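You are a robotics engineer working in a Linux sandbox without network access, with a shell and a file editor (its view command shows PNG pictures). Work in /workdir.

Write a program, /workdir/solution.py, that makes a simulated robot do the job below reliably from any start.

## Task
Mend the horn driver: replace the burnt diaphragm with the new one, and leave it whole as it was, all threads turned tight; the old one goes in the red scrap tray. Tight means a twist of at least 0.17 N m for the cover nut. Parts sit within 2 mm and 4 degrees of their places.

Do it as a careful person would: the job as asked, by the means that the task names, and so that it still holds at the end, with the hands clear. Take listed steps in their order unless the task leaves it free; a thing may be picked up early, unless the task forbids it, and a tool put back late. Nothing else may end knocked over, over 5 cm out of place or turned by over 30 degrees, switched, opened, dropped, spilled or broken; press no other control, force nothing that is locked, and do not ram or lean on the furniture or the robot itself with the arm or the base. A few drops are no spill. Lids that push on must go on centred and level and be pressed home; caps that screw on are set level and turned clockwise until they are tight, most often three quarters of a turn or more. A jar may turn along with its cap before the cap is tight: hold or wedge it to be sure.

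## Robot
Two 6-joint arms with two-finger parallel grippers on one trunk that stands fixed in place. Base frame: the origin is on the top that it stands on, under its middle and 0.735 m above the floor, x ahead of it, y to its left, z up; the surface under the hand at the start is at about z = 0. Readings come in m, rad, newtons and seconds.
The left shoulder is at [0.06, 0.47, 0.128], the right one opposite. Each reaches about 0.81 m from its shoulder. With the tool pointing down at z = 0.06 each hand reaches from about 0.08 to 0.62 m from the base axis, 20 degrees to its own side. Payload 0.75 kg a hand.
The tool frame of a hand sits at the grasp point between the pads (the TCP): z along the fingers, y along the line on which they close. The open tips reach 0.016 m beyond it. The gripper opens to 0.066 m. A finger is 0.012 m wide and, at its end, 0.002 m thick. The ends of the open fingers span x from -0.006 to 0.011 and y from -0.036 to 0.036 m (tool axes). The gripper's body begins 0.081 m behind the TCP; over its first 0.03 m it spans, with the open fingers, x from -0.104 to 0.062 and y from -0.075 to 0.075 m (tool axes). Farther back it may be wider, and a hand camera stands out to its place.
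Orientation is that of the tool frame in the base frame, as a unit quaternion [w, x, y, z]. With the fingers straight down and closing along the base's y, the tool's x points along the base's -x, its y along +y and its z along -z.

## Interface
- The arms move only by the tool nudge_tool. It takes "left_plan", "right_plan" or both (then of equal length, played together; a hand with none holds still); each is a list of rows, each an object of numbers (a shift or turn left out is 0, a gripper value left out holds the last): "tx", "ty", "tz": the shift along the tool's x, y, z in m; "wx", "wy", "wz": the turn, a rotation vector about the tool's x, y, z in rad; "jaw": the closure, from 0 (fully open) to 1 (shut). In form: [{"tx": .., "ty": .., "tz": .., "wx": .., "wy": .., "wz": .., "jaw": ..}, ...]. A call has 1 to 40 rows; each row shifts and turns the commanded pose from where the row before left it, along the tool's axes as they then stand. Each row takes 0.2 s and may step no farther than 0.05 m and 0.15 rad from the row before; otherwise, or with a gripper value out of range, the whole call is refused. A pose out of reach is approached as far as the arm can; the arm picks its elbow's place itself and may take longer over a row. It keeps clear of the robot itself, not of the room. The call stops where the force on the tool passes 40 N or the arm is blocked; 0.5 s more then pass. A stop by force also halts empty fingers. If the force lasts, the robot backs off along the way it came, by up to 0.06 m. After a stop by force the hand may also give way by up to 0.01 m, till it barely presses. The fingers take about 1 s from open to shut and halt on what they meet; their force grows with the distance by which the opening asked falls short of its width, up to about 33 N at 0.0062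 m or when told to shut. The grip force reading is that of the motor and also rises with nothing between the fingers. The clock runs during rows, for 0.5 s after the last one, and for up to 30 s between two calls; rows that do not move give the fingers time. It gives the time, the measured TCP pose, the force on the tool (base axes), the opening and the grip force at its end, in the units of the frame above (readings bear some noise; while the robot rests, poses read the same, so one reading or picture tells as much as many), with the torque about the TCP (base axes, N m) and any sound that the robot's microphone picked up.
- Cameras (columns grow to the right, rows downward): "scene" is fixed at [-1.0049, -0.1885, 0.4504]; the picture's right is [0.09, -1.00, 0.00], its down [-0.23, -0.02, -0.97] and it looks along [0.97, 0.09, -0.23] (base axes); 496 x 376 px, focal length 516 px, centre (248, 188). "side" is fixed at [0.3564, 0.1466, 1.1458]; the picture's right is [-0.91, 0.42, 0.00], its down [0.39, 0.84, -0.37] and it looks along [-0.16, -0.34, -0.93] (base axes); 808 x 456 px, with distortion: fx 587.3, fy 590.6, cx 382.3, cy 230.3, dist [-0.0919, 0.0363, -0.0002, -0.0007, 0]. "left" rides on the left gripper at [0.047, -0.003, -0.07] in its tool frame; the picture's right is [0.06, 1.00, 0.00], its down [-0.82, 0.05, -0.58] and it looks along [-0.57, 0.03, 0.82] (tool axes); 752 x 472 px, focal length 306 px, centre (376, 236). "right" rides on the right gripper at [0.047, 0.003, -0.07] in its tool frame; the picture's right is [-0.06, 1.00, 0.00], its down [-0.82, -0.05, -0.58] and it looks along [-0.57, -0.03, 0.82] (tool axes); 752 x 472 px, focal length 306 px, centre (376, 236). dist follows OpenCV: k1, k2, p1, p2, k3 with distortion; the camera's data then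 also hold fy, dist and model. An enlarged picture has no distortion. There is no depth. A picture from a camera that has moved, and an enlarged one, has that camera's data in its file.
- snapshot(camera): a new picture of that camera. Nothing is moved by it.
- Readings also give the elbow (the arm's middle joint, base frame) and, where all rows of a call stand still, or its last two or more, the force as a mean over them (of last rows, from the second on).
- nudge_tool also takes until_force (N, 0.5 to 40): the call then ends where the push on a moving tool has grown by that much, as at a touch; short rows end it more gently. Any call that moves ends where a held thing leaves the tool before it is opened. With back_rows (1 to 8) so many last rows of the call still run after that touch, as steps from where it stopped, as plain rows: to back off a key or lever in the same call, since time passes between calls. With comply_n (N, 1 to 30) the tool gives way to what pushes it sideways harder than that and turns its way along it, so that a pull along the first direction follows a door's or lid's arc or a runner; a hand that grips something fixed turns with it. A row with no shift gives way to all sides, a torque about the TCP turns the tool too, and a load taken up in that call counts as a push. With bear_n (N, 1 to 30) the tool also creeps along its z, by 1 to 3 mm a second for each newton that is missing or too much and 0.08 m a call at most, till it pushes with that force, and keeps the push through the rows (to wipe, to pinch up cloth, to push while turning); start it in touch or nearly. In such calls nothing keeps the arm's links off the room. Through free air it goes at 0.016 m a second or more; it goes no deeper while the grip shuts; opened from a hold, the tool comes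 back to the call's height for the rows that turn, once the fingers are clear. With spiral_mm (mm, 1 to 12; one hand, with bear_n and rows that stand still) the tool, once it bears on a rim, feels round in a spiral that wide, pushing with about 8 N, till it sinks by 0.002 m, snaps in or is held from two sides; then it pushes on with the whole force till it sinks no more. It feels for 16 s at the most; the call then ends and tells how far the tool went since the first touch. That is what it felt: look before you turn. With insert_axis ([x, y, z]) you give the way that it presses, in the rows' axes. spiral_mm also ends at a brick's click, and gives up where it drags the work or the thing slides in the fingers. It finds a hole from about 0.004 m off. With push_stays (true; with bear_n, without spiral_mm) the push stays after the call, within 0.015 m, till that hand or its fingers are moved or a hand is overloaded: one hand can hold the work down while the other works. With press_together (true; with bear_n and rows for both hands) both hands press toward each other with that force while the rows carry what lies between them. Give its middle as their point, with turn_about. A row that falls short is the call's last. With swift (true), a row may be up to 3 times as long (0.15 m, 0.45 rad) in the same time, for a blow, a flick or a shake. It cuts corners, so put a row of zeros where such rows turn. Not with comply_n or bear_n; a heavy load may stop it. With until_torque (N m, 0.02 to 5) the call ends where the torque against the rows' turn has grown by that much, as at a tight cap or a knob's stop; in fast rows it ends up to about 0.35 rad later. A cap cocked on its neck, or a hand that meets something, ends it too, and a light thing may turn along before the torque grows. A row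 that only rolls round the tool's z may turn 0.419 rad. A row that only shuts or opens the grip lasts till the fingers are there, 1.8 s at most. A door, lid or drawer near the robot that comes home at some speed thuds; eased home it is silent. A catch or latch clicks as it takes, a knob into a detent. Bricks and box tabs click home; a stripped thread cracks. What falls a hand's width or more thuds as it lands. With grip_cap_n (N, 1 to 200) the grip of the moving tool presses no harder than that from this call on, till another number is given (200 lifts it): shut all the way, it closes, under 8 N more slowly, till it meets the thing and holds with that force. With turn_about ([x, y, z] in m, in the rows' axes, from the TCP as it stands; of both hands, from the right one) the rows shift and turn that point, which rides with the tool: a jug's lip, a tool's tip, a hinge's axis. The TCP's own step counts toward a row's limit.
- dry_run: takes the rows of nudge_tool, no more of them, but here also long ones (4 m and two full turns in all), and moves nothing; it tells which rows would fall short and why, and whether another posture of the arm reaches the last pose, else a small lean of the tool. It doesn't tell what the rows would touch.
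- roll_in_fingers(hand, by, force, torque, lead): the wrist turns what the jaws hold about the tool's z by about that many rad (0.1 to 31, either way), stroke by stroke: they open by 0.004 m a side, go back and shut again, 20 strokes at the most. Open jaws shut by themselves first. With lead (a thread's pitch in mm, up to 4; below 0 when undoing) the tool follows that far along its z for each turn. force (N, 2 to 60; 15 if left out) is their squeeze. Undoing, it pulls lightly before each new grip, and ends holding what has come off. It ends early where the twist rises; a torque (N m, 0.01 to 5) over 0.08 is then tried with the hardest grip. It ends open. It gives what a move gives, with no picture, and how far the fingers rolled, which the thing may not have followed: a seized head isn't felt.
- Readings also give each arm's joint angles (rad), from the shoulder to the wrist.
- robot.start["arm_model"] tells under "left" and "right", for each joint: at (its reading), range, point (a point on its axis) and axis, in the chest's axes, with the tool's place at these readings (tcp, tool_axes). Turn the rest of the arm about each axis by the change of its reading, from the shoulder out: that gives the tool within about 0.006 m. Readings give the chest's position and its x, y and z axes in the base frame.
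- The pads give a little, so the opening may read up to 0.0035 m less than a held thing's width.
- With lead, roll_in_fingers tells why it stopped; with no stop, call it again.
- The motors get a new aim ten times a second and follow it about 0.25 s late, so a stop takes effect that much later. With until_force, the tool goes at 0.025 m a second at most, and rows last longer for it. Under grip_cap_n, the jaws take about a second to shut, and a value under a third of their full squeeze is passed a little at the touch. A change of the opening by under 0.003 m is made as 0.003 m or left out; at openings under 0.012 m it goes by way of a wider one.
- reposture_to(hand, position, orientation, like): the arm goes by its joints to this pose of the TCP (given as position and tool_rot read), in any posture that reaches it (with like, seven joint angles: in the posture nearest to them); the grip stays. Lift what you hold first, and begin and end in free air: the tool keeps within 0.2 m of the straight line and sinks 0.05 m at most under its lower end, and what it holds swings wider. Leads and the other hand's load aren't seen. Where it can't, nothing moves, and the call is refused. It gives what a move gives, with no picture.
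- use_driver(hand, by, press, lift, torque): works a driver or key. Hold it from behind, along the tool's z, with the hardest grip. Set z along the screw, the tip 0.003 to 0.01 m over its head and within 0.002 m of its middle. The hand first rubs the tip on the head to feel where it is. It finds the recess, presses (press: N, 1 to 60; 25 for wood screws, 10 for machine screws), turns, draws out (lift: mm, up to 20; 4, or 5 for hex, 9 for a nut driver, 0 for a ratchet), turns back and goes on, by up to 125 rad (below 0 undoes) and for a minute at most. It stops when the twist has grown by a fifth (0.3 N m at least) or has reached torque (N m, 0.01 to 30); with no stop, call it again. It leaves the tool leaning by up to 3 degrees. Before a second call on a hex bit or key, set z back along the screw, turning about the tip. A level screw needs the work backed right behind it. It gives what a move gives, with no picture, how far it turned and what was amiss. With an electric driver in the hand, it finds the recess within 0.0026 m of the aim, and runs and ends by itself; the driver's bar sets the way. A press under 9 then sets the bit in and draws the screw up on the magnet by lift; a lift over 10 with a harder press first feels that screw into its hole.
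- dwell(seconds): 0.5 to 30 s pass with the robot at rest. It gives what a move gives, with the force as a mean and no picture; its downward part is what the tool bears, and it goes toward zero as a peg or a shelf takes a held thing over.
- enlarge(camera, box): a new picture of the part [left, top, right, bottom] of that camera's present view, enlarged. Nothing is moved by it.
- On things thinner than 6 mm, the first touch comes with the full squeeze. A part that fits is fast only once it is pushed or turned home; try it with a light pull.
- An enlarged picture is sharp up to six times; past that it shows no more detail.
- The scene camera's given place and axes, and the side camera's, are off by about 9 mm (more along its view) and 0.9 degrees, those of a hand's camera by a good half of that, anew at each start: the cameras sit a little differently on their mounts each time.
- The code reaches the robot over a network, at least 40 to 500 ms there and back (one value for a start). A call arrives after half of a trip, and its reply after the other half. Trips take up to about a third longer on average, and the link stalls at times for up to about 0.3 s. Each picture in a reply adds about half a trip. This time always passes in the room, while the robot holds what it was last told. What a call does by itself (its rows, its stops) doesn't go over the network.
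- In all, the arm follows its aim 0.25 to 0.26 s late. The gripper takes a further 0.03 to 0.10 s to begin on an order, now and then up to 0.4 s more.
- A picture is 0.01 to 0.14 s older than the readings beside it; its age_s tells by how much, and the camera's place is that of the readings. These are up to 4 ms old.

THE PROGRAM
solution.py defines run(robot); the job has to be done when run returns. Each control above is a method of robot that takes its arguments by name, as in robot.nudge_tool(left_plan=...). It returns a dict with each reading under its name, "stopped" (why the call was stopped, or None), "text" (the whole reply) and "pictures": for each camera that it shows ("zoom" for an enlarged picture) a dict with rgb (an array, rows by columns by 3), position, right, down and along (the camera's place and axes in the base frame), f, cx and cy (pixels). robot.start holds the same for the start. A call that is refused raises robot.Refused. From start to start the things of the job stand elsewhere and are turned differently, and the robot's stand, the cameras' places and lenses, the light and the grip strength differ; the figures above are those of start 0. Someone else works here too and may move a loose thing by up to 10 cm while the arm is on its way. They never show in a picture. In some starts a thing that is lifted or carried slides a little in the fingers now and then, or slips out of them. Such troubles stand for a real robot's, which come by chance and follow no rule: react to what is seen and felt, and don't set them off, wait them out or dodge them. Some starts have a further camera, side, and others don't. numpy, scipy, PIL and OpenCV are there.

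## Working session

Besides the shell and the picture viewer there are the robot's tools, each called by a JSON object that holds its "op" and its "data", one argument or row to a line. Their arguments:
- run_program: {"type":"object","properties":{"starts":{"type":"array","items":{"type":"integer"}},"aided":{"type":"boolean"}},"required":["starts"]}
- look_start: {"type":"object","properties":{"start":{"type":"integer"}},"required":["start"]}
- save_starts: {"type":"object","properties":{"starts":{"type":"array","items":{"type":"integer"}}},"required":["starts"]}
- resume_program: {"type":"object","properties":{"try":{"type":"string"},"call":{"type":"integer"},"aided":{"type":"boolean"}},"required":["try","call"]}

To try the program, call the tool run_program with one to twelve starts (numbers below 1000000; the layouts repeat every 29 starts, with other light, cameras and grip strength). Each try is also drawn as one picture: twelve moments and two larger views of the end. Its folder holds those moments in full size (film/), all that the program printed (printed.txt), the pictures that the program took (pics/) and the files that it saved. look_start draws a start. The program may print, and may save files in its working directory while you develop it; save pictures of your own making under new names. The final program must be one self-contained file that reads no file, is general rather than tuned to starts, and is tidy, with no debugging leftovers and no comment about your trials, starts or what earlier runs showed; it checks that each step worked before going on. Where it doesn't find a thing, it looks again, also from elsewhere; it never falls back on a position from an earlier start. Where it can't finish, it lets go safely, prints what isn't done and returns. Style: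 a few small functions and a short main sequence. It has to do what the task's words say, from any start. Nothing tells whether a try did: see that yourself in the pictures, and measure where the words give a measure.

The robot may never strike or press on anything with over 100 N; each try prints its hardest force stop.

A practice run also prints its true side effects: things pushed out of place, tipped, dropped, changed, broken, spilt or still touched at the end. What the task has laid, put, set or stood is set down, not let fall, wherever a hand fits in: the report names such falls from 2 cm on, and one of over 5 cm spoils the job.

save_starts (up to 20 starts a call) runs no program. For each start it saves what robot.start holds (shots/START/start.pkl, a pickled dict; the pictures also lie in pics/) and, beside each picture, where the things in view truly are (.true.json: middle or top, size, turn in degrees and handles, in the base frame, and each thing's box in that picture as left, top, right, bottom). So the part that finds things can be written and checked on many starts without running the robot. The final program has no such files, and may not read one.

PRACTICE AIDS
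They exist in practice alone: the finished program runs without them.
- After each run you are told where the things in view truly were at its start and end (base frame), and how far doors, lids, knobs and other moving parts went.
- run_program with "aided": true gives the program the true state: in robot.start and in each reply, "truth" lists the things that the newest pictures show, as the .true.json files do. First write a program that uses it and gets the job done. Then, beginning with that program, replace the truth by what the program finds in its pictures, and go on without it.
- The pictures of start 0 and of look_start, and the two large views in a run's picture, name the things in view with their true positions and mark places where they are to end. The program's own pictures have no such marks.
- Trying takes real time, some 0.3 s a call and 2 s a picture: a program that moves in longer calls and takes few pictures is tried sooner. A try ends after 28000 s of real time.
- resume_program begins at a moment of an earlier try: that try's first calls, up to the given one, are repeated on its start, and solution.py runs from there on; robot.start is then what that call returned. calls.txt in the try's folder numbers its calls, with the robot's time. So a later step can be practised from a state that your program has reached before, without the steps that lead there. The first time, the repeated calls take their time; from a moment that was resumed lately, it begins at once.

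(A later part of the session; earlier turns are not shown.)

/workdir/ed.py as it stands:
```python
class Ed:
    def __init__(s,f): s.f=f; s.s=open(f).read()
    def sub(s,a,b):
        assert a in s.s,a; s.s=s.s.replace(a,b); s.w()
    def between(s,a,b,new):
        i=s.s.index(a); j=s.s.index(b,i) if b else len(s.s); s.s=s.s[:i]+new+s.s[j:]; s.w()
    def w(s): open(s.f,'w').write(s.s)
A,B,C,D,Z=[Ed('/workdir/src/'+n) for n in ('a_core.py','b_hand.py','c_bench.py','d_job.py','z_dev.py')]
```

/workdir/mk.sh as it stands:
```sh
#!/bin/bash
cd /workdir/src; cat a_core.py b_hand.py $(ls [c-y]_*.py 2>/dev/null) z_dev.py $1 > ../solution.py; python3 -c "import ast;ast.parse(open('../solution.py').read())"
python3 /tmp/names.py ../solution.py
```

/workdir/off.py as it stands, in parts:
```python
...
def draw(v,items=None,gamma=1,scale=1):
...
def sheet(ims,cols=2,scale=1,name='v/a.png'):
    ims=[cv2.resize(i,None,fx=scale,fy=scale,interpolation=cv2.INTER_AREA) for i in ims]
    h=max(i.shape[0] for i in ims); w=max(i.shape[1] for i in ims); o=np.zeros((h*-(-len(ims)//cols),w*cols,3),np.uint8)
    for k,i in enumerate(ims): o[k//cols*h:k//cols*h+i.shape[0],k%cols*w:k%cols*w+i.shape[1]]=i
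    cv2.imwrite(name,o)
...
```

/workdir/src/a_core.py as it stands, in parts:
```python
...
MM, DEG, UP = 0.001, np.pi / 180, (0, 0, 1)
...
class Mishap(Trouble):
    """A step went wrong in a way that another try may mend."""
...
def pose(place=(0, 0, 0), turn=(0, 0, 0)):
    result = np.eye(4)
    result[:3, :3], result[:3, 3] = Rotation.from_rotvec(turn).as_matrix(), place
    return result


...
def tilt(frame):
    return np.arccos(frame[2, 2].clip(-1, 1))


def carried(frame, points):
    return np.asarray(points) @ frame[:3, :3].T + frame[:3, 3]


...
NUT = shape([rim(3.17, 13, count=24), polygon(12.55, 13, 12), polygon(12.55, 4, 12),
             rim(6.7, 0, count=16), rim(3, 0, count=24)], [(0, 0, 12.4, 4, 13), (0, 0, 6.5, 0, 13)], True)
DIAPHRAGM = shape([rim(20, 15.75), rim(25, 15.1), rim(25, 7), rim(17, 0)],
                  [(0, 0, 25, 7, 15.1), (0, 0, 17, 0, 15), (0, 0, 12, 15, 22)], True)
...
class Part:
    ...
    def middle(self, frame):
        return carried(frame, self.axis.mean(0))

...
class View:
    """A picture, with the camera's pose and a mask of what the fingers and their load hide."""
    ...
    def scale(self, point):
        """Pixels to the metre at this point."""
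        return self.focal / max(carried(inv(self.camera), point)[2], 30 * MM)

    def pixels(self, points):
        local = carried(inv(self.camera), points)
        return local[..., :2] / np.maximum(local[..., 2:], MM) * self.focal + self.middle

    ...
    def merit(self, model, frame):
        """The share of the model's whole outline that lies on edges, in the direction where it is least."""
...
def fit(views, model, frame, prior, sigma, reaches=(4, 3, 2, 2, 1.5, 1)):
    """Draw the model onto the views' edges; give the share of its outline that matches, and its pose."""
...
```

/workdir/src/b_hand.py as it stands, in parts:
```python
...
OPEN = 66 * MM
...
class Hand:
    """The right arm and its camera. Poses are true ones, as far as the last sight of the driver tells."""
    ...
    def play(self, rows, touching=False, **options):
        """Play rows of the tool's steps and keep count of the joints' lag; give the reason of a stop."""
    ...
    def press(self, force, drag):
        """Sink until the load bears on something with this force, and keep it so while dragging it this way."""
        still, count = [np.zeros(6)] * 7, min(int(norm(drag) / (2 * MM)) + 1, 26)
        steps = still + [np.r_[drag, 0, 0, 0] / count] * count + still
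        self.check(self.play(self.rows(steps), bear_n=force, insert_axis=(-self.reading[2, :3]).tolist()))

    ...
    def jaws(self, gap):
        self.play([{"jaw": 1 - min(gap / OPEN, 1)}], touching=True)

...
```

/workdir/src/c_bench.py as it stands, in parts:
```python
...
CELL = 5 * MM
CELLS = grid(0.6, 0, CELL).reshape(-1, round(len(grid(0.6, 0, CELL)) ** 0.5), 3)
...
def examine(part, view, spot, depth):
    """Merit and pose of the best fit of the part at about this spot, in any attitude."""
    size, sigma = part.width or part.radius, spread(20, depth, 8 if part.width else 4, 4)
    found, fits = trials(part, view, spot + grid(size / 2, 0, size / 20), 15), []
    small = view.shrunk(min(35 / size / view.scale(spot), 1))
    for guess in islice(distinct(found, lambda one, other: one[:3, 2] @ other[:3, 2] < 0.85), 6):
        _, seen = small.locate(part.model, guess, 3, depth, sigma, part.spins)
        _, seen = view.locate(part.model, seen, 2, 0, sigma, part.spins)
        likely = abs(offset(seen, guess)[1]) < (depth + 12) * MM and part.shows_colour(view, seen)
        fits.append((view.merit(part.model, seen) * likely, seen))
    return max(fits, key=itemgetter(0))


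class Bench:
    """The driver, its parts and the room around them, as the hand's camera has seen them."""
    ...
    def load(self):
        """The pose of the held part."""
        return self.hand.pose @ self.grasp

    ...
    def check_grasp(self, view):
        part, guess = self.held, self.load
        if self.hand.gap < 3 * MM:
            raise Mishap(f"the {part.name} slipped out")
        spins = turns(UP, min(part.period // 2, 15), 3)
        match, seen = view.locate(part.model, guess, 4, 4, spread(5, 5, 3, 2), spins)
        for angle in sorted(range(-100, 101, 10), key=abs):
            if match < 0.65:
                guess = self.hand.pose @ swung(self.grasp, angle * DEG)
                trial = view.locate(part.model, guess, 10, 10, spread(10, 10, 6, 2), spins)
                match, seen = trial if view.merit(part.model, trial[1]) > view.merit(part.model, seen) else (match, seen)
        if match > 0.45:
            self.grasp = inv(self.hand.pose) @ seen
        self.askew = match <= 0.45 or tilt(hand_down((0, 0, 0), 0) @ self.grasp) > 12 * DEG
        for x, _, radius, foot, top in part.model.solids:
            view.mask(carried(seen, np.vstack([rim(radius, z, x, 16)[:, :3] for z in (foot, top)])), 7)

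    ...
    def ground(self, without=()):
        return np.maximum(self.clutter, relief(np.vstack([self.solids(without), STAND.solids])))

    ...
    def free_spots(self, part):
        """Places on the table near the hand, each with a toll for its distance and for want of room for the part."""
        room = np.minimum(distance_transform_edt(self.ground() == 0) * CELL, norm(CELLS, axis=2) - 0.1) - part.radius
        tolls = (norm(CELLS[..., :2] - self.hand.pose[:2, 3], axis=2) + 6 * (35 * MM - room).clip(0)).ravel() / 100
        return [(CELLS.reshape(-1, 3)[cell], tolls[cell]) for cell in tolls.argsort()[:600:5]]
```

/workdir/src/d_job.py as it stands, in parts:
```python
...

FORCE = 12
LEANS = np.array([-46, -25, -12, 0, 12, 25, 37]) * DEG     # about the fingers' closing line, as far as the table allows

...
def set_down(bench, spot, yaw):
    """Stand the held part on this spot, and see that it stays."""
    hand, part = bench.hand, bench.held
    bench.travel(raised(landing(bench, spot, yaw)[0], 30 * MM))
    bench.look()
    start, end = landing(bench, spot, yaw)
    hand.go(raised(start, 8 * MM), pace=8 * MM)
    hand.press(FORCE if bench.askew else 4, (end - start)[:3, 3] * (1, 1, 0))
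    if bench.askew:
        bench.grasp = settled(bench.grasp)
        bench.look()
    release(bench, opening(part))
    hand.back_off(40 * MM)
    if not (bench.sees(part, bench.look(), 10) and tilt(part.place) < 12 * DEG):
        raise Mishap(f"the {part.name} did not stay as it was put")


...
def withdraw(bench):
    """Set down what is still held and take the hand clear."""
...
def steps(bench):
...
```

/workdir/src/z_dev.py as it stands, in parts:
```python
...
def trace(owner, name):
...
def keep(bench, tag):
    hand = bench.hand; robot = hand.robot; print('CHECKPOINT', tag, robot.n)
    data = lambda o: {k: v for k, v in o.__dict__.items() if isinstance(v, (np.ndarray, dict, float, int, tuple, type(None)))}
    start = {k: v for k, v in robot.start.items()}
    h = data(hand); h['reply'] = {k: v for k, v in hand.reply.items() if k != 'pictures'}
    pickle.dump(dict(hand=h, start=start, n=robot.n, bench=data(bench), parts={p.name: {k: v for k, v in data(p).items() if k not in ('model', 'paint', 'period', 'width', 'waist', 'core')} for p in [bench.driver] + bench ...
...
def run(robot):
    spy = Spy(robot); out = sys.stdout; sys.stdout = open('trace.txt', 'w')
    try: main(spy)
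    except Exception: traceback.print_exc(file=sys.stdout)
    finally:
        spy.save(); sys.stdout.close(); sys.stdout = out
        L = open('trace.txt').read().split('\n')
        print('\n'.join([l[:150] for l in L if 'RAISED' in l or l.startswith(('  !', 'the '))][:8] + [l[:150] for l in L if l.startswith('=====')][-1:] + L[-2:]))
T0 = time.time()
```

```bash
cd /workdir && export OMP_NUM_THREADS=1 && cat > /tmp/fr.py <<'E'
exec(open('off.py').read())
R=pickle.load(open('/tmp/fd0.pkl','rb'))+pickle.load(open('/tmp/fd1.pkl','rb')); import collections; C=collections.defaultdict(list)
for run,k,w,name,tl,fits in sorted(R,key=lambda r:r[3:5]):
    if tl==90: continue
    up=max([a for a,m,f in fits if tilt(f)<30*DEG]+[0]); dn=max([a for a,m,f in fits if tilt(f)>150*DEG]+[0])
    C[name,tl,w].append((round(float(dn-up),2),round(float(max(up,dn)),2)))
for k,v in C.items():
    v.sort(reverse=k[1]==0); print(k,v[:12])
D=pickle.load(open('/tmp/flipdata.pkl','rb')); ims=[]
for key in (('026_start217',482),('026_start217',300),('026_start217',540),('026_start212',173),('026_start216',181),('026_start214',414)):
    run,k,w,name,tl,F,d=[x for x in D if x[:2]==key][0]; fits=[x for x in R if x[:2]==key][0][-1]
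    v=View.__new__(View); v.__dict__.update(d); v.rgb=cv2.imdecode(d['png'],1); v.masked=cv2.imdecode(d['mask'],0)
    M=NUT if 'nut' in name else DIAPHRAGM; r=int(v.scale(F[:3,3])*(0.02 if M is NUT else 0.036)); s=230/r
    c=(v.pixels(carried(F,(0,0,0.007)))*s).astype(int)+300
    for sel in (None,lambda f:tilt(f)>150*DEG):
        it=[(M,max([x for x in fits if sel(x[2])],key=itemgetter(0))[2])] if sel else []
        im=cv2.copyMakeBorder(draw(v,it,0.8,s),300,300,300,300,0); ims.append(im[c[1]-230:c[1]+230,c[0]-230:c[0]+230])
sheet(ims,4,0.8)
E
python3 /tmp/fr.py
```

```text
('cover nut', 0, 'sees') [(-0.0, 0.71), (-0.04, 0.56), (-0.1, 0.75), (-0.11, 0.64), (-0.14, 0.62), (-0.15, 0.71), (-0.15, 0.65), (-0.15, 0.63), (-0.17, 0.67), (-0.17, 0.6), (-0.18, 0.65), (-0.18, 0.61)]
('cover nut', 0, 'sightings') [(-0.2, 0.68), (-0.21, 0.97), (-0.21, 0.67), (-0.23, 1.0), (-0.23, 1.0), (-0.28, 1.0), (-0.33, 0.95)]
('cover nut', 180, 'sightings') [(-0.08, 1.0), (-0.01, 0.68), (0.0, 0.86), (0.03, 0.87), (0.13, 0.94), (0.15, 0.95), (0.32, 0.96)]
('cover nut', 180, 'sees') [(-0.16, 0.94), (-0.11, 1.0), (-0.07, 1.0), (0.03, 0.86), (0.07, 0.89), (0.12, 0.75), (0.12, 0.93), (0.14, 0.89), (0.14, 0.94), (0.17, 0.9), (0.19, 0.7), (0.2, 0.77)]
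('new diaphragm', 0, 'sightings') [(-0.1, 0.85), (-0.18, 0.97), (-0.18, 0.92), (-0.22, 0.89), (-0.23, 0.91), (-0.26, 0.94), (-0.26, 0.93), (-0.3, 0.9), (-0.31, 0.96), (-0.32, 0.97), (-0.33, 1.0), (-0.33, 0.96)]
('new diaphragm', 0, 'sees') [(-0.22, 0.9), (-0.26, 0.92), (-0.27, 0.92), (-0.3, 0.92), (-0.32, 0.98), (-0.33, 0.99), (-0.33, 0.95), (-0.34, 0.99), (-0.34, 0.97), (-0.35, 1.0), (-0.35, 0.35), (-0.37, 1.0)]
('new diaphragm', 180, 'sightings') [(0.03, 0.74), (0.08, 0.79), (0.09, 0.72), (0.12, 0.76), (0.12, 0.79), (0.13, 0.77), (0.2, 0.81), (0.2, 0.82), (0.21, 0.82), (0.21, 0.83), (0.21, 0.85), (0.23, 0.91)]
('new diaphragm', 180, 'sees') [(-0.02, 0.68), (-0.01, 0.66), (-0.0, 0.69), (0.05, 0.68), (0.05, 0.76), (0.06, 0.78), (0.07, 0.77), (0.09, 0.47), (0.1, 0.64), (0.17, 0.76), (0.23, 0.88), (0.24, 0.95)]
```

View /workdir/v/a.png

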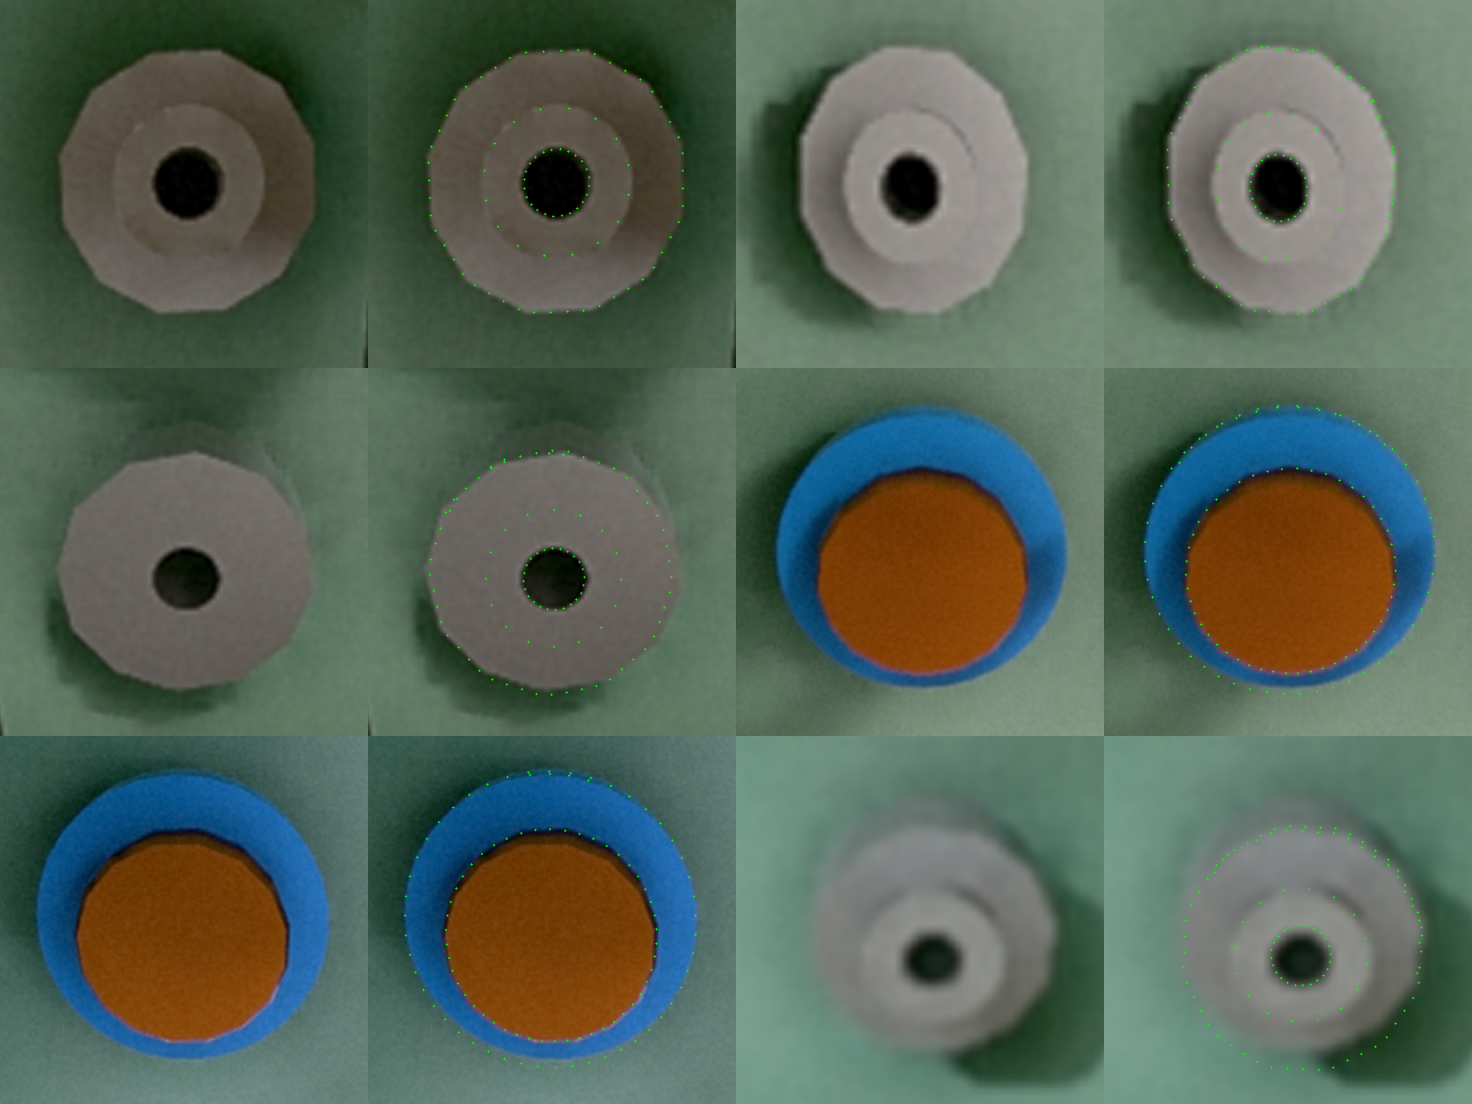

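```bash
cd /workdir && export OMP_NUM_THREADS=1 && cat > /tmp/e8.py <<'E'
from ed import *
C.sub('''    return max(fits, key=itemgetter(0))


class Bench''','''    return max(fits, key=lambda fit: fit[0] - 0.05 * fit[1][2, 2])      # upside down, parts show fainter edges


class Bench''')
C.sub('''                match, seen = trial if view.merit(part.model, trial[1]) > view.merit(part.model, seen) else (match, seen)
''','''                centred = abs(carried(inv(self.hand.pose), part.middle(trial[1]))[1]) < 4 * MM
                if centred and view.merit(part.model, trial[1]) > view.merit(part.model, seen):
                    match, seen = trial
''')
C.sub('''        room = np.minimum(distance_transform_edt(self.ground() == 0) * CELL, norm(CELLS, axis=2) - 0.1) - part.radius
''','''        from_robot = np.minimum(norm(CELLS, axis=2) - 0.1, norm(CELLS[..., :2] - self.hand.shoulder, axis=2) - 0.19)
        room = np.minimum(distance_transform_edt(self.ground() == 0) * CELL, from_robot) - part.radius
''')
D.sub('FORCE = 12\n','')
D.sub('hand.press(FORCE if','hand.press(12 if')
E
PYTHONPATH=. python3 /tmp/e8.py; cat > src/t13.py <<'E'
NAMES = {'cover': 'back cover', 'first nut': 'cover nut', 'second nut': 'cover nut'}
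def true_of(hand, part):
    T = hand.robot.snapshot(camera='right').get('truth') or []
    return [(t['centre'], t['tilt']) for t in T if t['name'] == NAMES.get(part.name, part.name) and 'centre' in t]
DROPS = 0; BENCH = None; RNG = None
_shift = Hand.shift
def _drop_shift(self, step, pace=25 * MM, **options):
    global DROPS
    if DROPS and BENCH.held and not BENCH.askew and sys._getframe(1).f_code.co_name == 'travel' and norm(step[:2]) > 40 * MM:
        DROPS -= 1; share = RNG.uniform(0.05, 1); count = max(int(np.ceil(max(norm(step[:3]) / pace, norm(step[3:]) / 0.14) * share)), 2)
        rows = list(self.rows([step * share / count] * count)); rows[-1]['jaw'] = 1 - min((BENCH.held.width + 5 * MM) / OPEN, 1)
        self.play(rows + [{}, {}]); self.jaws(0)
        print('DROP', BENCH.held.name, self.robot.n, 't', self.reply['time_s'], 'share', round(share, 2), self.pose[:3, 3] * 1e3)
        raise Mishap('dropped')
    return _shift(self, step, pace, **options)
Hand.shift = _drop_shift
def main(robot):
    global DROPS, BENCH, RNG
    RNG = np.random.default_rng(int(abs(robot.start['right_position'][0] * 1e4 + robot.start['right_position'][1] * 1e5)))
    for n in ('find', 'travel'): trace(Bench, n)
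    for n in ('reach_for', 'grip', 'set_down', 'recover', 'unscrew', 'install', 'lower_onto'): trace(globals(), n)
    bench = BENCH = Bench(Hand(robot)); todo = steps(bench); out = []
    parts = [None, *bench.nuts, bench.cover, bench.old, bench.new, bench.cover]
    for k, part in enumerate(parts):
        print('=====', k, todo[k][0], 'real', round(time.time() - T0), 'cpu', round(time.process_time())); DROPS = int(k > 0); t = bench.hand.reply['time_s']
        try: todo[k][1](); ok = 'ok'
        except Exception: traceback.print_exc(file=sys.stdout); ok = 'FAIL'; DROPS = 0; withdraw(bench)
        keep(bench, k)
        if part: print('RESULT', k, part.name, ok, round(bench.hand.reply['time_s'] - t), 's', (part.place[:3, 3] * 1e3).round(), round(tilt(part.place) / DEG), true_of(bench.hand, part)); out.append(ok)
        if ok != 'ok' and k > 2: break
    withdraw(bench); print('===== end', 'real', round(time.time() - T0), 'cpu', round(time.process_time())); print(out)
E
sed -i "s/\[:8\] + \[l/[:0] + [l/" src/z_dev.py; ./mk.sh t13.py
```

```text
undefined []
```

{"op": "run_program", "data": {
  "starts": [220,221,222,223,224,225,226,227,228,229,230,231],
  "aided": true
}}

```text
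start 220: the program ran to its end; ended at 1764 s after 754 calls; force stops 0; side effects: none; picture: runs/027_start220/film.png
truly, at the start (base frame, m): new diaphragm middle [0.102, -0.042, 0.011], turned -10.0 degrees; back cover middle [0.216, -0.145, 0.073], turned -45.0 degrees; cover nut middle [0.185, -0.114, 0.072], turned -45.0 degrees; cover nut middle [0.247, -0.176, 0.072], turned -45.0 degrees; red scrap tray top [0.364, -0.308, 0.004], turned -45.0 degrees; red scrap tray middle [0.364, -0.308, 0.015], turned -45.0 degrees
truly, at the end (base frame, m): new diaphragm middle [0.216, -0.145, 0.064], turned -57.0 degrees; back cover middle [0.215, -0.144, 0.073], turned -45.0 degrees; cover nut middle [0.079, -0.132, 0.007], turned -159.0 degrees; cover nut middle [0.267, -0.146, 0.067], turned -48.0 degrees; burnt diaphragm middle [0.363, -0.306, 0.015], turned -58.0 degrees; red scrap tray top [0.364, -0.308, 0.004], turned -45.0 degrees; leaflet middle [0.334, 0.018, 0.133], turned -39.0 degrees; red scrap tray middle [0.364, -0.308, 0.015], turned -45.0 degrees
===== end real 3505 cpu 530
['ok', 'FAIL', 'ok', 'ok', 'ok', 'ok']

start 221: the program ran to its end; ended at 1395 s after 889 calls; force stops 9, the hardest at 51 N; side effects: none; picture: runs/027_start221/film.png
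truly, at the start (base frame, m): new diaphragm middle [0.109, -0.026, 0.011], turned 1.0 degrees; back cover middle [0.216, -0.145, 0.073], turned -45.0 degrees; cover nut middle [0.185, -0.114, 0.072], turned -45.0 degrees; cover nut middle [0.247, -0.176, 0.072], turned -45.0 degrees; red scrap tray top [0.364, -0.308, 0.004], turned -45.0 degrees; red scrap tray middle [0.364, -0.308, 0.015], turned -45.0 degrees; leaflet middle [0.456, -0.008, 0.133], turned -42.0 degrees
truly, at the end (base frame, m): new diaphragm middle [0.306, 0.166, 0.011], turned -101.0 degrees; back cover middle [0.004, -0.199, 0.013], turned -9.0 degrees; cover nut middle [0.094, -0.103, 0.007], turned -114.0 degrees; cover nut middle [0.354, -0.163, 0.007], turned -35.0 degrees; burnt diaphragm middle [0.366, -0.306, 0.015], turned -72.0 degrees; red scrap tray top [0.365, -0.308, 0.004], turned -45.0 degrees; leaflet middle [0.456, -0.008, 0.133], turned -42.0 degrees; red scrap tray middle [0.365, -0.308, 0.015], turned -45.0 degrees
===== end real 3300 cpu 536
['FAIL', 'ok', 'ok', 'ok', 'FAIL']

start 222: the program ran to its end; ended at 1713 s after 868 calls; force stops 0; side effects: none; picture: runs/027_start222/film.png
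truly, at the start (base frame, m): new diaphragm middle [0.019, -0.139, 0.011], turned -87.0 degrees; back cover middle [0.216, -0.145, 0.073], turned -45.0 degrees; cover nut middle [0.185, -0.114, 0.072], turned -45.0 degrees; cover nut middle [0.247, -0.176, 0.072], turned -45.0 degrees; red scrap tray top [0.364, -0.308, 0.004], turned -45.0 degrees; red scrap tray middle [0.364, -0.308, 0.015], turned -45.0 degrees; leaflet middle [0.368, 0.003, 0.133], turned -39.0 degrees
truly, at the end (base frame, m): new diaphragm middle [0.216, -0.145, 0.064], turned -179.0 degrees; back cover middle [0.216, -0.144, 0.073], turned 135.0 degrees; cover nut middle [0.04, -0.186, 0.007], turned 103.0 degrees; cover nut middle [0.351, -0.168, 0.007], turned -106.0 degrees; burnt diaphragm middle [0.364, -0.305, 0.015], turned -118.0 degrees; red scrap tray top [0.364, -0.308, 0.004], turned -45.0 degrees; leaflet middle [0.368, 0.003, 0.133], turned -39.0 degrees; red scrap tray middle [0.364, -0.308, 0.015], turned -45.0 degrees
===== end real 3548 cpu 535
['ok', 'ok', 'ok', 'ok', 'ok', 'ok']

start 223: the program ran to its end; ended at 844 s after 577 calls; force stops 0; side effects: none; picture: runs/027_start223/film.png
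truly, at the start (base frame, m): new diaphragm middle [0.072, -0.187, 0.011], turned 132.0 degrees; back cover middle [0.145, -0.074, 0.073], turned -45.0 degrees; cover nut middle [0.114, -0.043, 0.072], turned -45.0 degrees; cover nut middle [0.176, -0.105, 0.072], turned -45.0 degrees; red scrap tray top [0.293, -0.237, 0.004], turned -45.0 degrees; red scrap tray middle [0.293, -0.237, 0.015], turned -45.0 degrees
truly, at the end (base frame, m): new diaphragm middle [-0.001, -0.289, 0.011], turned -13.0 degrees; back cover middle [-0.037, -0.194, 0.013], turned -25.0 degrees; cover nut middle [0.032, 0.066, 0.007], turned -43.0 degrees; cover nut middle [0.153, -0.261, 0.007], turned 21.0 degrees; burnt diaphragm middle [0.213, -0.155, 0.011], turned -35.0 degrees; red scrap tray top [0.294, -0.237, 0.004], turned -45.0 degrees; red scrap tray middle [0.294, -0.237, 0.015], turned -45.0 degrees; leaflet middle [0.38, 0.04, 0.133], turned -43.0 degrees
===== end real 1825 cpu 178
['FAIL', 'ok', 'ok', 'FAIL']

start 224: the program ran to its end; ended at 907 s after 794 calls; force stops 0; side effects: none; picture: runs/027_start224/film.png
truly, at the start (base frame, m): new diaphragm middle [0.118, -0.049, 0.011], turned -25.0 degrees; back cover middle [0.216, -0.145, 0.073], turned -45.0 degrees; cover nut middle [0.185, -0.114, 0.072], turned -45.0 degrees; cover nut middle [0.247, -0.176, 0.072], turned -45.0 degrees; red scrap tray top [0.364, -0.308, 0.004], turned -45.0 degrees; red scrap tray middle [0.364, -0.308, 0.015], turned -45.0 degrees; leaflet middle [0.393, -0.018, 0.133], turned -30.0 degrees
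truly, at the end (base frame, m): new diaphragm middle [0.17, 0.069, 0.025], turned -113.0 degrees; back cover middle [0.035, -0.178, 0.013], turned -56.0 degrees; cover nut middle [0.147, -0.077, 0.007], turned 109.0 degrees; cover nut middle [0.199, -0.269, 0.007], turned -154.0 degrees; burnt diaphragm middle [0.363, -0.305, 0.015], turned -118.0 degrees; red scrap tray top [0.364, -0.308, 0.004], turned -45.0 degrees; leaflet middle [0.393, -0.018, 0.133], turned -30.0 degrees
===== end real 2013 cpu 211
['FAIL', 'FAIL', 'ok', 'ok', 'FAIL']

start 225: the program ran to its end; ended at 1950 s after 964 calls; force stops 0; side effects: none; picture: runs/027_start225/film.png
truly, at the start (base frame, m): new diaphragm middle [0.038, -0.184, 0.011], turned 132.0 degrees; back cover middle [0.145, -0.074, 0.073], turned -45.0 degrees; cover nut middle [0.114, -0.043, 0.072], turned -45.0 degrees; cover nut middle [0.176, -0.105, 0.072], turned -45.0 degrees; red scrap tray top [0.293, -0.237, 0.004], turned -45.0 degrees; red scrap tray middle [0.293, -0.237, 0.015], turned -45.0 degrees
truly, at the end (base frame, m): new diaphragm middle [0.145, -0.074, 0.064], turned -25.0 degrees; back cover middle [0.145, -0.074, 0.073], turned -45.0 degrees; cover nut middle [0.091, -0.233, 0.007], turned -73.0 degrees; cover nut middle [0.161, -0.218, 0.007], turned 89.0 degrees; burnt diaphragm middle [0.29, -0.232, 0.015], turned -113.0 degrees; red scrap tray top [0.291, -0.233, 0.004], turned -45.0 degrees; leaflet middle [0.38, -0.002, 0.133], turned -57.0 degrees; red scrap tray middle [0.291, -0.233, 0.015], turned -45.0 degrees
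===== end real 4345 cpu 841
['ok', 'ok', 'ok', 'ok', 'ok', 'ok']

start 226: the program ran to its end; ended at 1511 s after 1712 calls; force stops 0; side effects: none; picture: runs/027_start226/film.png
truly, at the start (base frame, m): new diaphragm middle [0.059, -0.182, 0.011], turned -81.0 degrees; back cover middle [0.145, -0.074, 0.073], turned -45.0 degrees; cover nut middle [0.114, -0.043, 0.072], turned -45.0 degrees; cover nut middle [0.176, -0.105, 0.072], turned -45.0 degrees; red scrap tray top [0.293, -0.237, 0.004], turned -45.0 degrees; red scrap tray middle [0.293, -0.237, 0.015], turned -45.0 degrees
truly, at the end (base frame, m): new diaphragm middle [0.144, -0.074, 0.064], turned 136.0 degrees; back cover middle [0.145, -0.074, 0.073], turned 134.0 degrees; cover nut middle [-0.017, -0.073, 0.007], turned 32.0 degrees; cover nut middle [0.185, -0.064, 0.067], turned -53.0 degrees; burnt diaphragm middle [0.293, -0.235, 0.015], turned -171.0 degrees; red scrap tray top [0.292, -0.236, 0.004], turned -45.0 degrees; red scrap tray middle [0.292, -0.236, 0.015], turned -45.0 degrees; leaflet middle [0.405, 0.04, 0.133], turned -50.0 degrees
===== end real 3569 cpu 371
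['FAIL', 'FAIL', 'ok', 'ok', 'ok', 'ok']

start 227: the program ran to its end; ended at 1397 s after 781 calls; force stops 0; side effects: none; picture: runs/027_start227/film.png
truly, at the start (base frame, m): new diaphragm middle [0.043, -0.188, 0.011], turned 131.0 degrees; back cover middle [0.145, -0.074, 0.073], turned -45.0 degrees; cover nut middle [0.114, -0.043, 0.072], turned -45.0 degrees; cover nut middle [0.176, -0.105, 0.072], turned -45.0 degrees; red scrap tray top [0.293, -0.237, 0.004], turned -45.0 degrees; red scrap tray middle [0.293, -0.237, 0.015], turned -45.0 degrees; leaflet middle [0.323, 0.072, 0.133], turned -43.0 degrees
truly, at the end (base frame, m): new diaphragm middle [0.145, -0.074, 0.064], turned -12.0 degrees; back cover middle [0.145, -0.074, 0.073], turned 135.0 degrees; cover nut middle [0.108, -0.209, 0.007], turned 128.0 degrees; cover nut middle [0.251, -0.196, 0.007], turned -158.0 degrees; burnt diaphragm middle [0.319, -0.259, 0.015], turned 61.0 degrees; red scrap tray top [0.316, -0.259, 0.004], turned -44.0 degrees; leaflet middle [0.323, 0.072, 0.133], turned -43.0 degrees; red scrap tray middle [0.316, -0.259, 0.015], turned -44.0 degrees
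===== end real 3147 cpu 488
['ok', 'FAIL', 'ok', 'ok', 'ok', 'ok']

start 228: the program ran to its end; ended at 1352 s after 976 calls; force stops 0; side effects: none; picture: runs/027_start228/film.png
truly, at the start (base frame, m): new diaphragm middle [0.023, -0.178, 0.011], turned 91.0 degrees; back cover middle [0.145, -0.074, 0.073], turned -45.0 degrees; cover nut middle [0.114, -0.043, 0.072], turned -45.0 degrees; cover nut middle [0.176, -0.105, 0.072], turned -45.0 degrees; red scrap tray top [0.293, -0.237, 0.004], turned -45.0 degrees; red scrap tray middle [0.293, -0.237, 0.015], turned -45.0 degrees; leaflet middle [0.196, 0.153, 0.133], turned -33.0 degrees
truly, at the end (base frame, m): new diaphragm middle [0.145, -0.074, 0.064], turned -30.0 degrees; back cover middle [0.145, -0.074, 0.073], turned 135.0 degrees; cover nut middle [-0.045, -0.147, 0.007], turned -29.0 degrees; cover nut middle [0.25, -0.107, 0.007], turned -13.0 degrees; burnt diaphragm middle [0.298, -0.241, 0.015], turned -150.0 degrees; red scrap tray top [0.295, -0.24, 0.004], turned -46.0 degrees; leaflet middle [0.196, 0.153, 0.133], turned -32.0 degrees; red scrap tray middle [0.295, -0.24, 0.015], turned -46.0 degrees
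===== end real 3153 cpu 487
['ok', 'FAIL', 'ok', 'ok', 'ok', 'ok']

start 229: the program ran to its end; ended at 2071 s after 1350 calls; force stops 1, the hardest at 40 N; side effects: hd scrap was pushed out of place; hd scrap was dropped, not set down; hd burnt was dropped, not set down; picture: runs/027_start229/film.png
truly, at the start (base frame, m): new diaphragm middle [0.357, -0.153, 0.011], turned 130.0 degrees; back cover middle [0.216, -0.145, 0.073], turned -45.0 degrees; cover nut middle [0.185, -0.114, 0.072], turned -45.0 degrees; cover nut middle [0.247, -0.176, 0.072], turned -45.0 degrees; red scrap tray top [0.364, -0.308, 0.004], turned -45.0 degrees; red scrap tray middle [0.364, -0.308, 0.015], turned -45.0 degrees
truly, at the end (base frame, m): new diaphragm middle [0.216, -0.145, 0.064], turned -164.0 degrees; back cover middle [0.216, -0.145, 0.073], turned 135.0 degrees; cover nut middle [0.261, -0.007, 0.012], turned 88.0 degrees; cover nut middle [0.222, -0.279, 0.007], turned -21.0 degrees; burnt diaphragm middle [0.361, -0.263, 0.015], turned -94.0 degrees; red scrap tray top [0.362, -0.266, 0.004], turned -146.0 degrees; red scrap tray middle [0.362, -0.266, 0.015], turned -146.0 degrees; leaflet middle [0.4, 0.039, 0.133], turned -47.0 degrees
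===== end real 4566 cpu 662
['FAIL', 'ok', 'ok', 'ok', 'ok', 'ok']

start 230: the program ran to its end; ended at 1006 s after 672 calls; force stops 11, the hardest at 47 N; side effects: none; picture: runs/027_start230/film.png
truly, at the start (base frame, m): new diaphragm middle [0.078, -0.175, 0.011], turned -63.0 degrees; back cover middle [0.216, -0.145, 0.073], turned -45.0 degrees; cover nut middle [0.185, -0.114, 0.072], turned -45.0 degrees; cover nut middle [0.247, -0.176, 0.072], turned -45.0 degrees; red scrap tray top [0.364, -0.308, 0.004], turned -45.0 degrees; red scrap tray middle [0.364, -0.308, 0.015], turned -45.0 degrees
truly, at the end (base frame, m): new diaphragm middle [0.216, -0.144, 0.064], turned 80.0 degrees; back cover middle [0.216, -0.145, 0.073], turned 136.0 degrees; cover nut middle [0.148, -0.025, 0.007], turned -158.0 degrees; cover nut middle [0.317, -0.155, 0.012], turned 150.0 degrees; burnt diaphragm middle [0.366, -0.308, 0.015], turned 68.0 degrees; red scrap tray top [0.366, -0.309, 0.004], turned -45.0 degrees; leaflet middle [0.325, 0.058, 0.133], turned -60.0 degrees; red scrap tray middle [0.366, -0.309, 0.015], turned -45.0 degrees
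===== end real 2131 cpu 200
['ok', 'FAIL', 'ok', 'ok', 'ok', 'ok']

start 231: the program ran to its end; ended at 1503 s after 715 calls; force stops 0; side effects: hd cover on the floor; picture: runs/027_start231/film.png
truly, at the start (base frame, m): new diaphragm middle [0.071, -0.238, 0.011], turned -2.0 degrees; back cover middle [0.145, -0.074, 0.073], turned -45.0 degrees; cover nut middle [0.114, -0.043, 0.072], turned -45.0 degrees; cover nut middle [0.176, -0.105, 0.072], turned -45.0 degrees; red scrap tray top [0.293, -0.237, 0.004], turned -45.0 degrees; red scrap tray middle [0.293, -0.237, 0.015], turned -45.0 degrees
truly, at the end (base frame, m): new diaphragm middle [0.145, -0.074, 0.064], turned 29.0 degrees; back cover middle [-1.156, -0.013, -0.722], turned -49.0 degrees; cover nut middle [0.029, -0.149, 0.007], turned -34.0 degrees; cover nut middle [0.297, -0.085, 0.007], turned 102.0 degrees; burnt diaphragm middle [0.294, -0.235, 0.015], turned 71.0 degrees; red scrap tray top [0.294, -0.237, 0.004], turned -45.0 degrees; leaflet middle [0.399, 0.011, 0.133], turned -44.0 degrees; red scrap tray middle [0.294, -0.237, 0.015], turned -45.0 degrees
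===== end real 3290 cpu 563
['ok', 'ok', 'ok', 'ok', 'ok', 'FAIL']
```

```bash
cd /workdir; for r in runs/027_*; do echo "== $r"; grep -hE "^(RESULT|DROP|<run_path>|[A-Za-z]*Error)" $r/trace.txt | sed -E 's/<run_path>.//; s/\[\(\[/(/' | awk '/^DROP/{d=$0} /^RESULT/{ if ($0 ~ /FAIL/ || $0 ~ / [3-9][0-9][0-9] s/ || $0 ~ / [0-9][0-9][0-9][0-9] s/) {print "  " substr(d,1,90); print "  " substr($0,1,170)} } /Trouble|Error/{print "  " $0}'; done
```

```text
== runs/027_start220
  Trouble: every try with the second nut went wrong
  DROP second nut 164 t 511.3 share 0.16 [ 245.63 -180.97  133.15]
  RESULT 2 second nut FAIL 246 s [ 263. -143.   73.] 177 (0.079, -0.132, 0.007], 0), ([0.266, -0.146, 0.067], 180)]
  DROP burnt diaphragm 351 t 829.5 share 0.11 [ 227.78 -154.91  131.46]
  RESULT 4 burnt diaphragm ok 405 s [ 363. -303.    2.] 0 (0.363, -0.306, 0.015], 0)]
  DROP cover 648 t 1444.4 share 0.98 [ 205.12 -142.82  128.06]
  RESULT 6 cover ok 355 s [ 212. -141.   60.] 0 (0.215, -0.144, 0.073], 0)]
== runs/027_start221
  Trouble: every try with the first nut went wrong
  DROP first nut 75 t 208.6 share 0.29 [179.43 -78.12 136.23]
  RESULT 1 first nut FAIL 459 s [  35. -166.  -22.] 1 (0.094, -0.103, 0.007], 180), ([0.247, -0.176, 0.072], 0)]
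  DROP burnt diaphragm 475 t 925.9 share 0.5 [ 282.5  -221.51  129.85]
  RESULT 4 burnt diaphragm ok 330 s [ 363. -303.    3.] 2 (0.366, -0.306, 0.015], 0)]
  Trouble: the hand does not reach there
  DROP new diaphragm 655 t 1260.1 share 0.76 [ 184.23 -112.18  130.79]
  RESULT 5 new diaphragm FAIL 166 s [303. 168.   2.] 1 (0.306, 0.166, 0.011], 0)]
== runs/027_start222
  DROP first nut 90 t 231.5 share 0.22 [ 176.04 -101.51  134.21]
  RESULT 1 first nut ok 361 s [  84. -115.    0.] 1 (0.083, -0.113, 0.007], 0), ([0.247, -0.176, 0.072], 0)]
  DROP cover 313 t 695.6 share 0.8 [ 106.04 -200.23  130.12]
  RESULT 3 cover ok 565 s [-126. -210.   -3.] 0 (-0.127, -0.216, 0.013], 0)]
== runs/027_start223
  Trouble: the hand does not reach there
  DROP first nut 95 t 230.9 share 0.07 [102.85 -31.89 133.77]
  RESULT 1 first nut FAIL 339 s [25. 76.  2.] 179 (0.032, 0.066, 0.007], 180), ([0.176, -0.105, 0.072], 0)]
  Trouble: the burnt diaphragm cannot be reached
  DROP burnt diaphragm 511 t 744.8 share 0.57 [ 227.73 -145.65  129.23]
  RESULT 4 burnt diaphragm FAIL 128 s [ 210. -140.   22.] 178 (0.213, -0.155, 0.011], 179)]
== runs/027_start224
  Trouble: the first nut cannot be reached
  DROP first nut 78 t 210.1 share 0.46 [ 142.86 -117.7   127.67]
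  RESULT 1 first nut FAIL 276 s [153. -87.   0.] 14 (0.147, -0.077, 0.007], 0), ([0.247, -0.176, 0.072], 0)]
  Trouble: the second nut cannot be reached
  DROP second nut 183 t 479.2 share 0.85 [ 225.45 -275.36  130.2 ]
  RESULT 2 second nut FAIL 320 s [ 197. -278.   -3.] 15 (0.147, -0.077, 0.007], 0), ([0.199, -0.269, 0.007], 0)]
  Trouble: the hand does not reach there
  DROP new diaphragm 412 t 789.4 share 0.23 [145.44 -80.28 128.92]
  RESULT 5 new diaphragm FAIL 146 s [167.  65.  27.] 93 (0.17, 0.069, 0.025], 94)]
== runs/027_start225
  DROP first nut 81 t 221.4 share 0.38 [ 117.74 -100.21  131.25]
  RESULT 1 first nut ok 795 s [  91. -230.   -1.] 0 (0.09, -0.234, 0.007], 0), ([0.176, -0.105, 0.072], 0)]
  DROP burnt diaphragm 572 t 1253.0 share 0.37 [ 201.78 -128.46  128.55]
  RESULT 4 burnt diaphragm ok 392 s [ 289. -229.    2.] 0 (0.29, -0.232, 0.015], 0)]
== runs/027_start226
  Trouble: the hand does not reach there
  DROP first nut 90 t 223.9 share 0.41 [ 62.65 -82.48 131.93]
  RESULT 1 first nut FAIL 240 s [-19. -68.  -0.] 0 (-0.017, -0.073, 0.007], 0), ([0.176, -0.105, 0.072], 0)]
  Trouble: every try with the second nut went wrong
  DROP second nut 246 t 444.0 share 0.11 [182.82 -98.9  130.96]
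  RESULT 2 second nut FAIL 204 s [192. -72.  73.] 178 (-0.017, -0.073, 0.007], 0), ([0.195, -0.074, 0.067], 180)]
  DROP cover 311 t 514.1 share 0.13 [113.14 -89.06 315.77]
  RESULT 3 cover ok 414 s [ 456. -309.    3.] 0 (0.458, -0.293, 0.013], 0)]
  DROP cover 1411 t 1108.6 share 0.4 [ 361.62 -222.27  129.8 ]
  RESULT 6 cover ok 453 s [141. -72.  60.] 0 (0.145, -0.074, 0.073], 0)]
== runs/027_start227
  Trouble: the second nut cannot be reached
  DROP second nut 175 t 428.0 share 0.59 [ 174.7  -159.51  129.59]
  RESULT 2 second nut FAIL 292 s [ 231. -172.   -3.] 13 (0.108, -0.209, 0.007], 0), ([0.229, -0.171, 0.007], 0)]
  DROP burnt diaphragm 326 t 645.6 share 0.41 [ 209.05 -139.62  127.67]
  RESULT 4 burnt diaphragm ok 384 s [ 314. -254.    5.] 2 (0.319, -0.259, 0.015], 0)]
  DROP cover 631 t 1113.0 share 0.18 [ -31.58 -163.24  129.34]
  RESULT 6 cover ok 310 s [146. -72.  60.] 0 (0.145, -0.074, 0.073], 0)]
== runs/027_start228
  DROP first nut 85 t 227.5 share 0.15 [109.29 -58.19 133.24]
  RESULT 1 first nut ok 468 s [ -46. -144.   -2.] 1 (-0.045, -0.147, 0.007], 0), ([0.176, -0.105, 0.072], 0)]
  Trouble: the second nut cannot be reached
  DROP second nut 291 t 662.7 share 0.13 [ 187.46 -102.62  132.06]
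  RESULT 2 second nut FAIL 297 s [ 245. -103.   -3.] 12 (-0.045, -0.147, 0.007], 0), ([0.251, -0.106, 0.007], 0)]
== runs/027_start229
  Trouble: every try with the first nut went wrong
  DROP first nut 79 t 206.8 share 0.5 [165.9  -62.58 135.52]
  RESULT 1 first nut FAIL 743 s [259. -10.   1.] 2 (0.261, -0.007, 0.012], 90), ([0.247, -0.176, 0.072], 0)]
  DROP second nut 485 t 941.3 share 0.65 [ 234.29 -238.24  126.01]
  RESULT 2 second nut ok 336 s [ 225. -280.   -0.] 1 (0.261, -0.007, 0.012], 90), ([0.225, -0.283, 0.007], 0)]
  DROP burnt diaphragm 776 t 1439.0 share 0.48 [ 285.45 -216.34  130.16]
  RESULT 4 burnt diaphragm ok 447 s [ 361. -262.    2.] 1 (0.361, -0.263, 0.015], 0)]
== runs/027_start230
  Trouble: every try with the second nut went wrong
  DROP second nut 166 t 411.8 share 0.14 [ 244.77 -185.97  132.15]
  RESULT 2 second nut FAIL 376 s [ 320. -151.   12.] 90 (0.148, -0.025, 0.007], 0), ([0.317, -0.155, 0.012], 90)]
== runs/027_start231
  Trouble: the cover is not to be found
  DROP cover 596 t 1087.6 share 0.78 [ 96.23 -92.78 311.71]
  RESULT 6 cover FAIL 452 s [ -77. -179.   -0.] 0 (-1.156, -0.013, -0.722], 0)]
```

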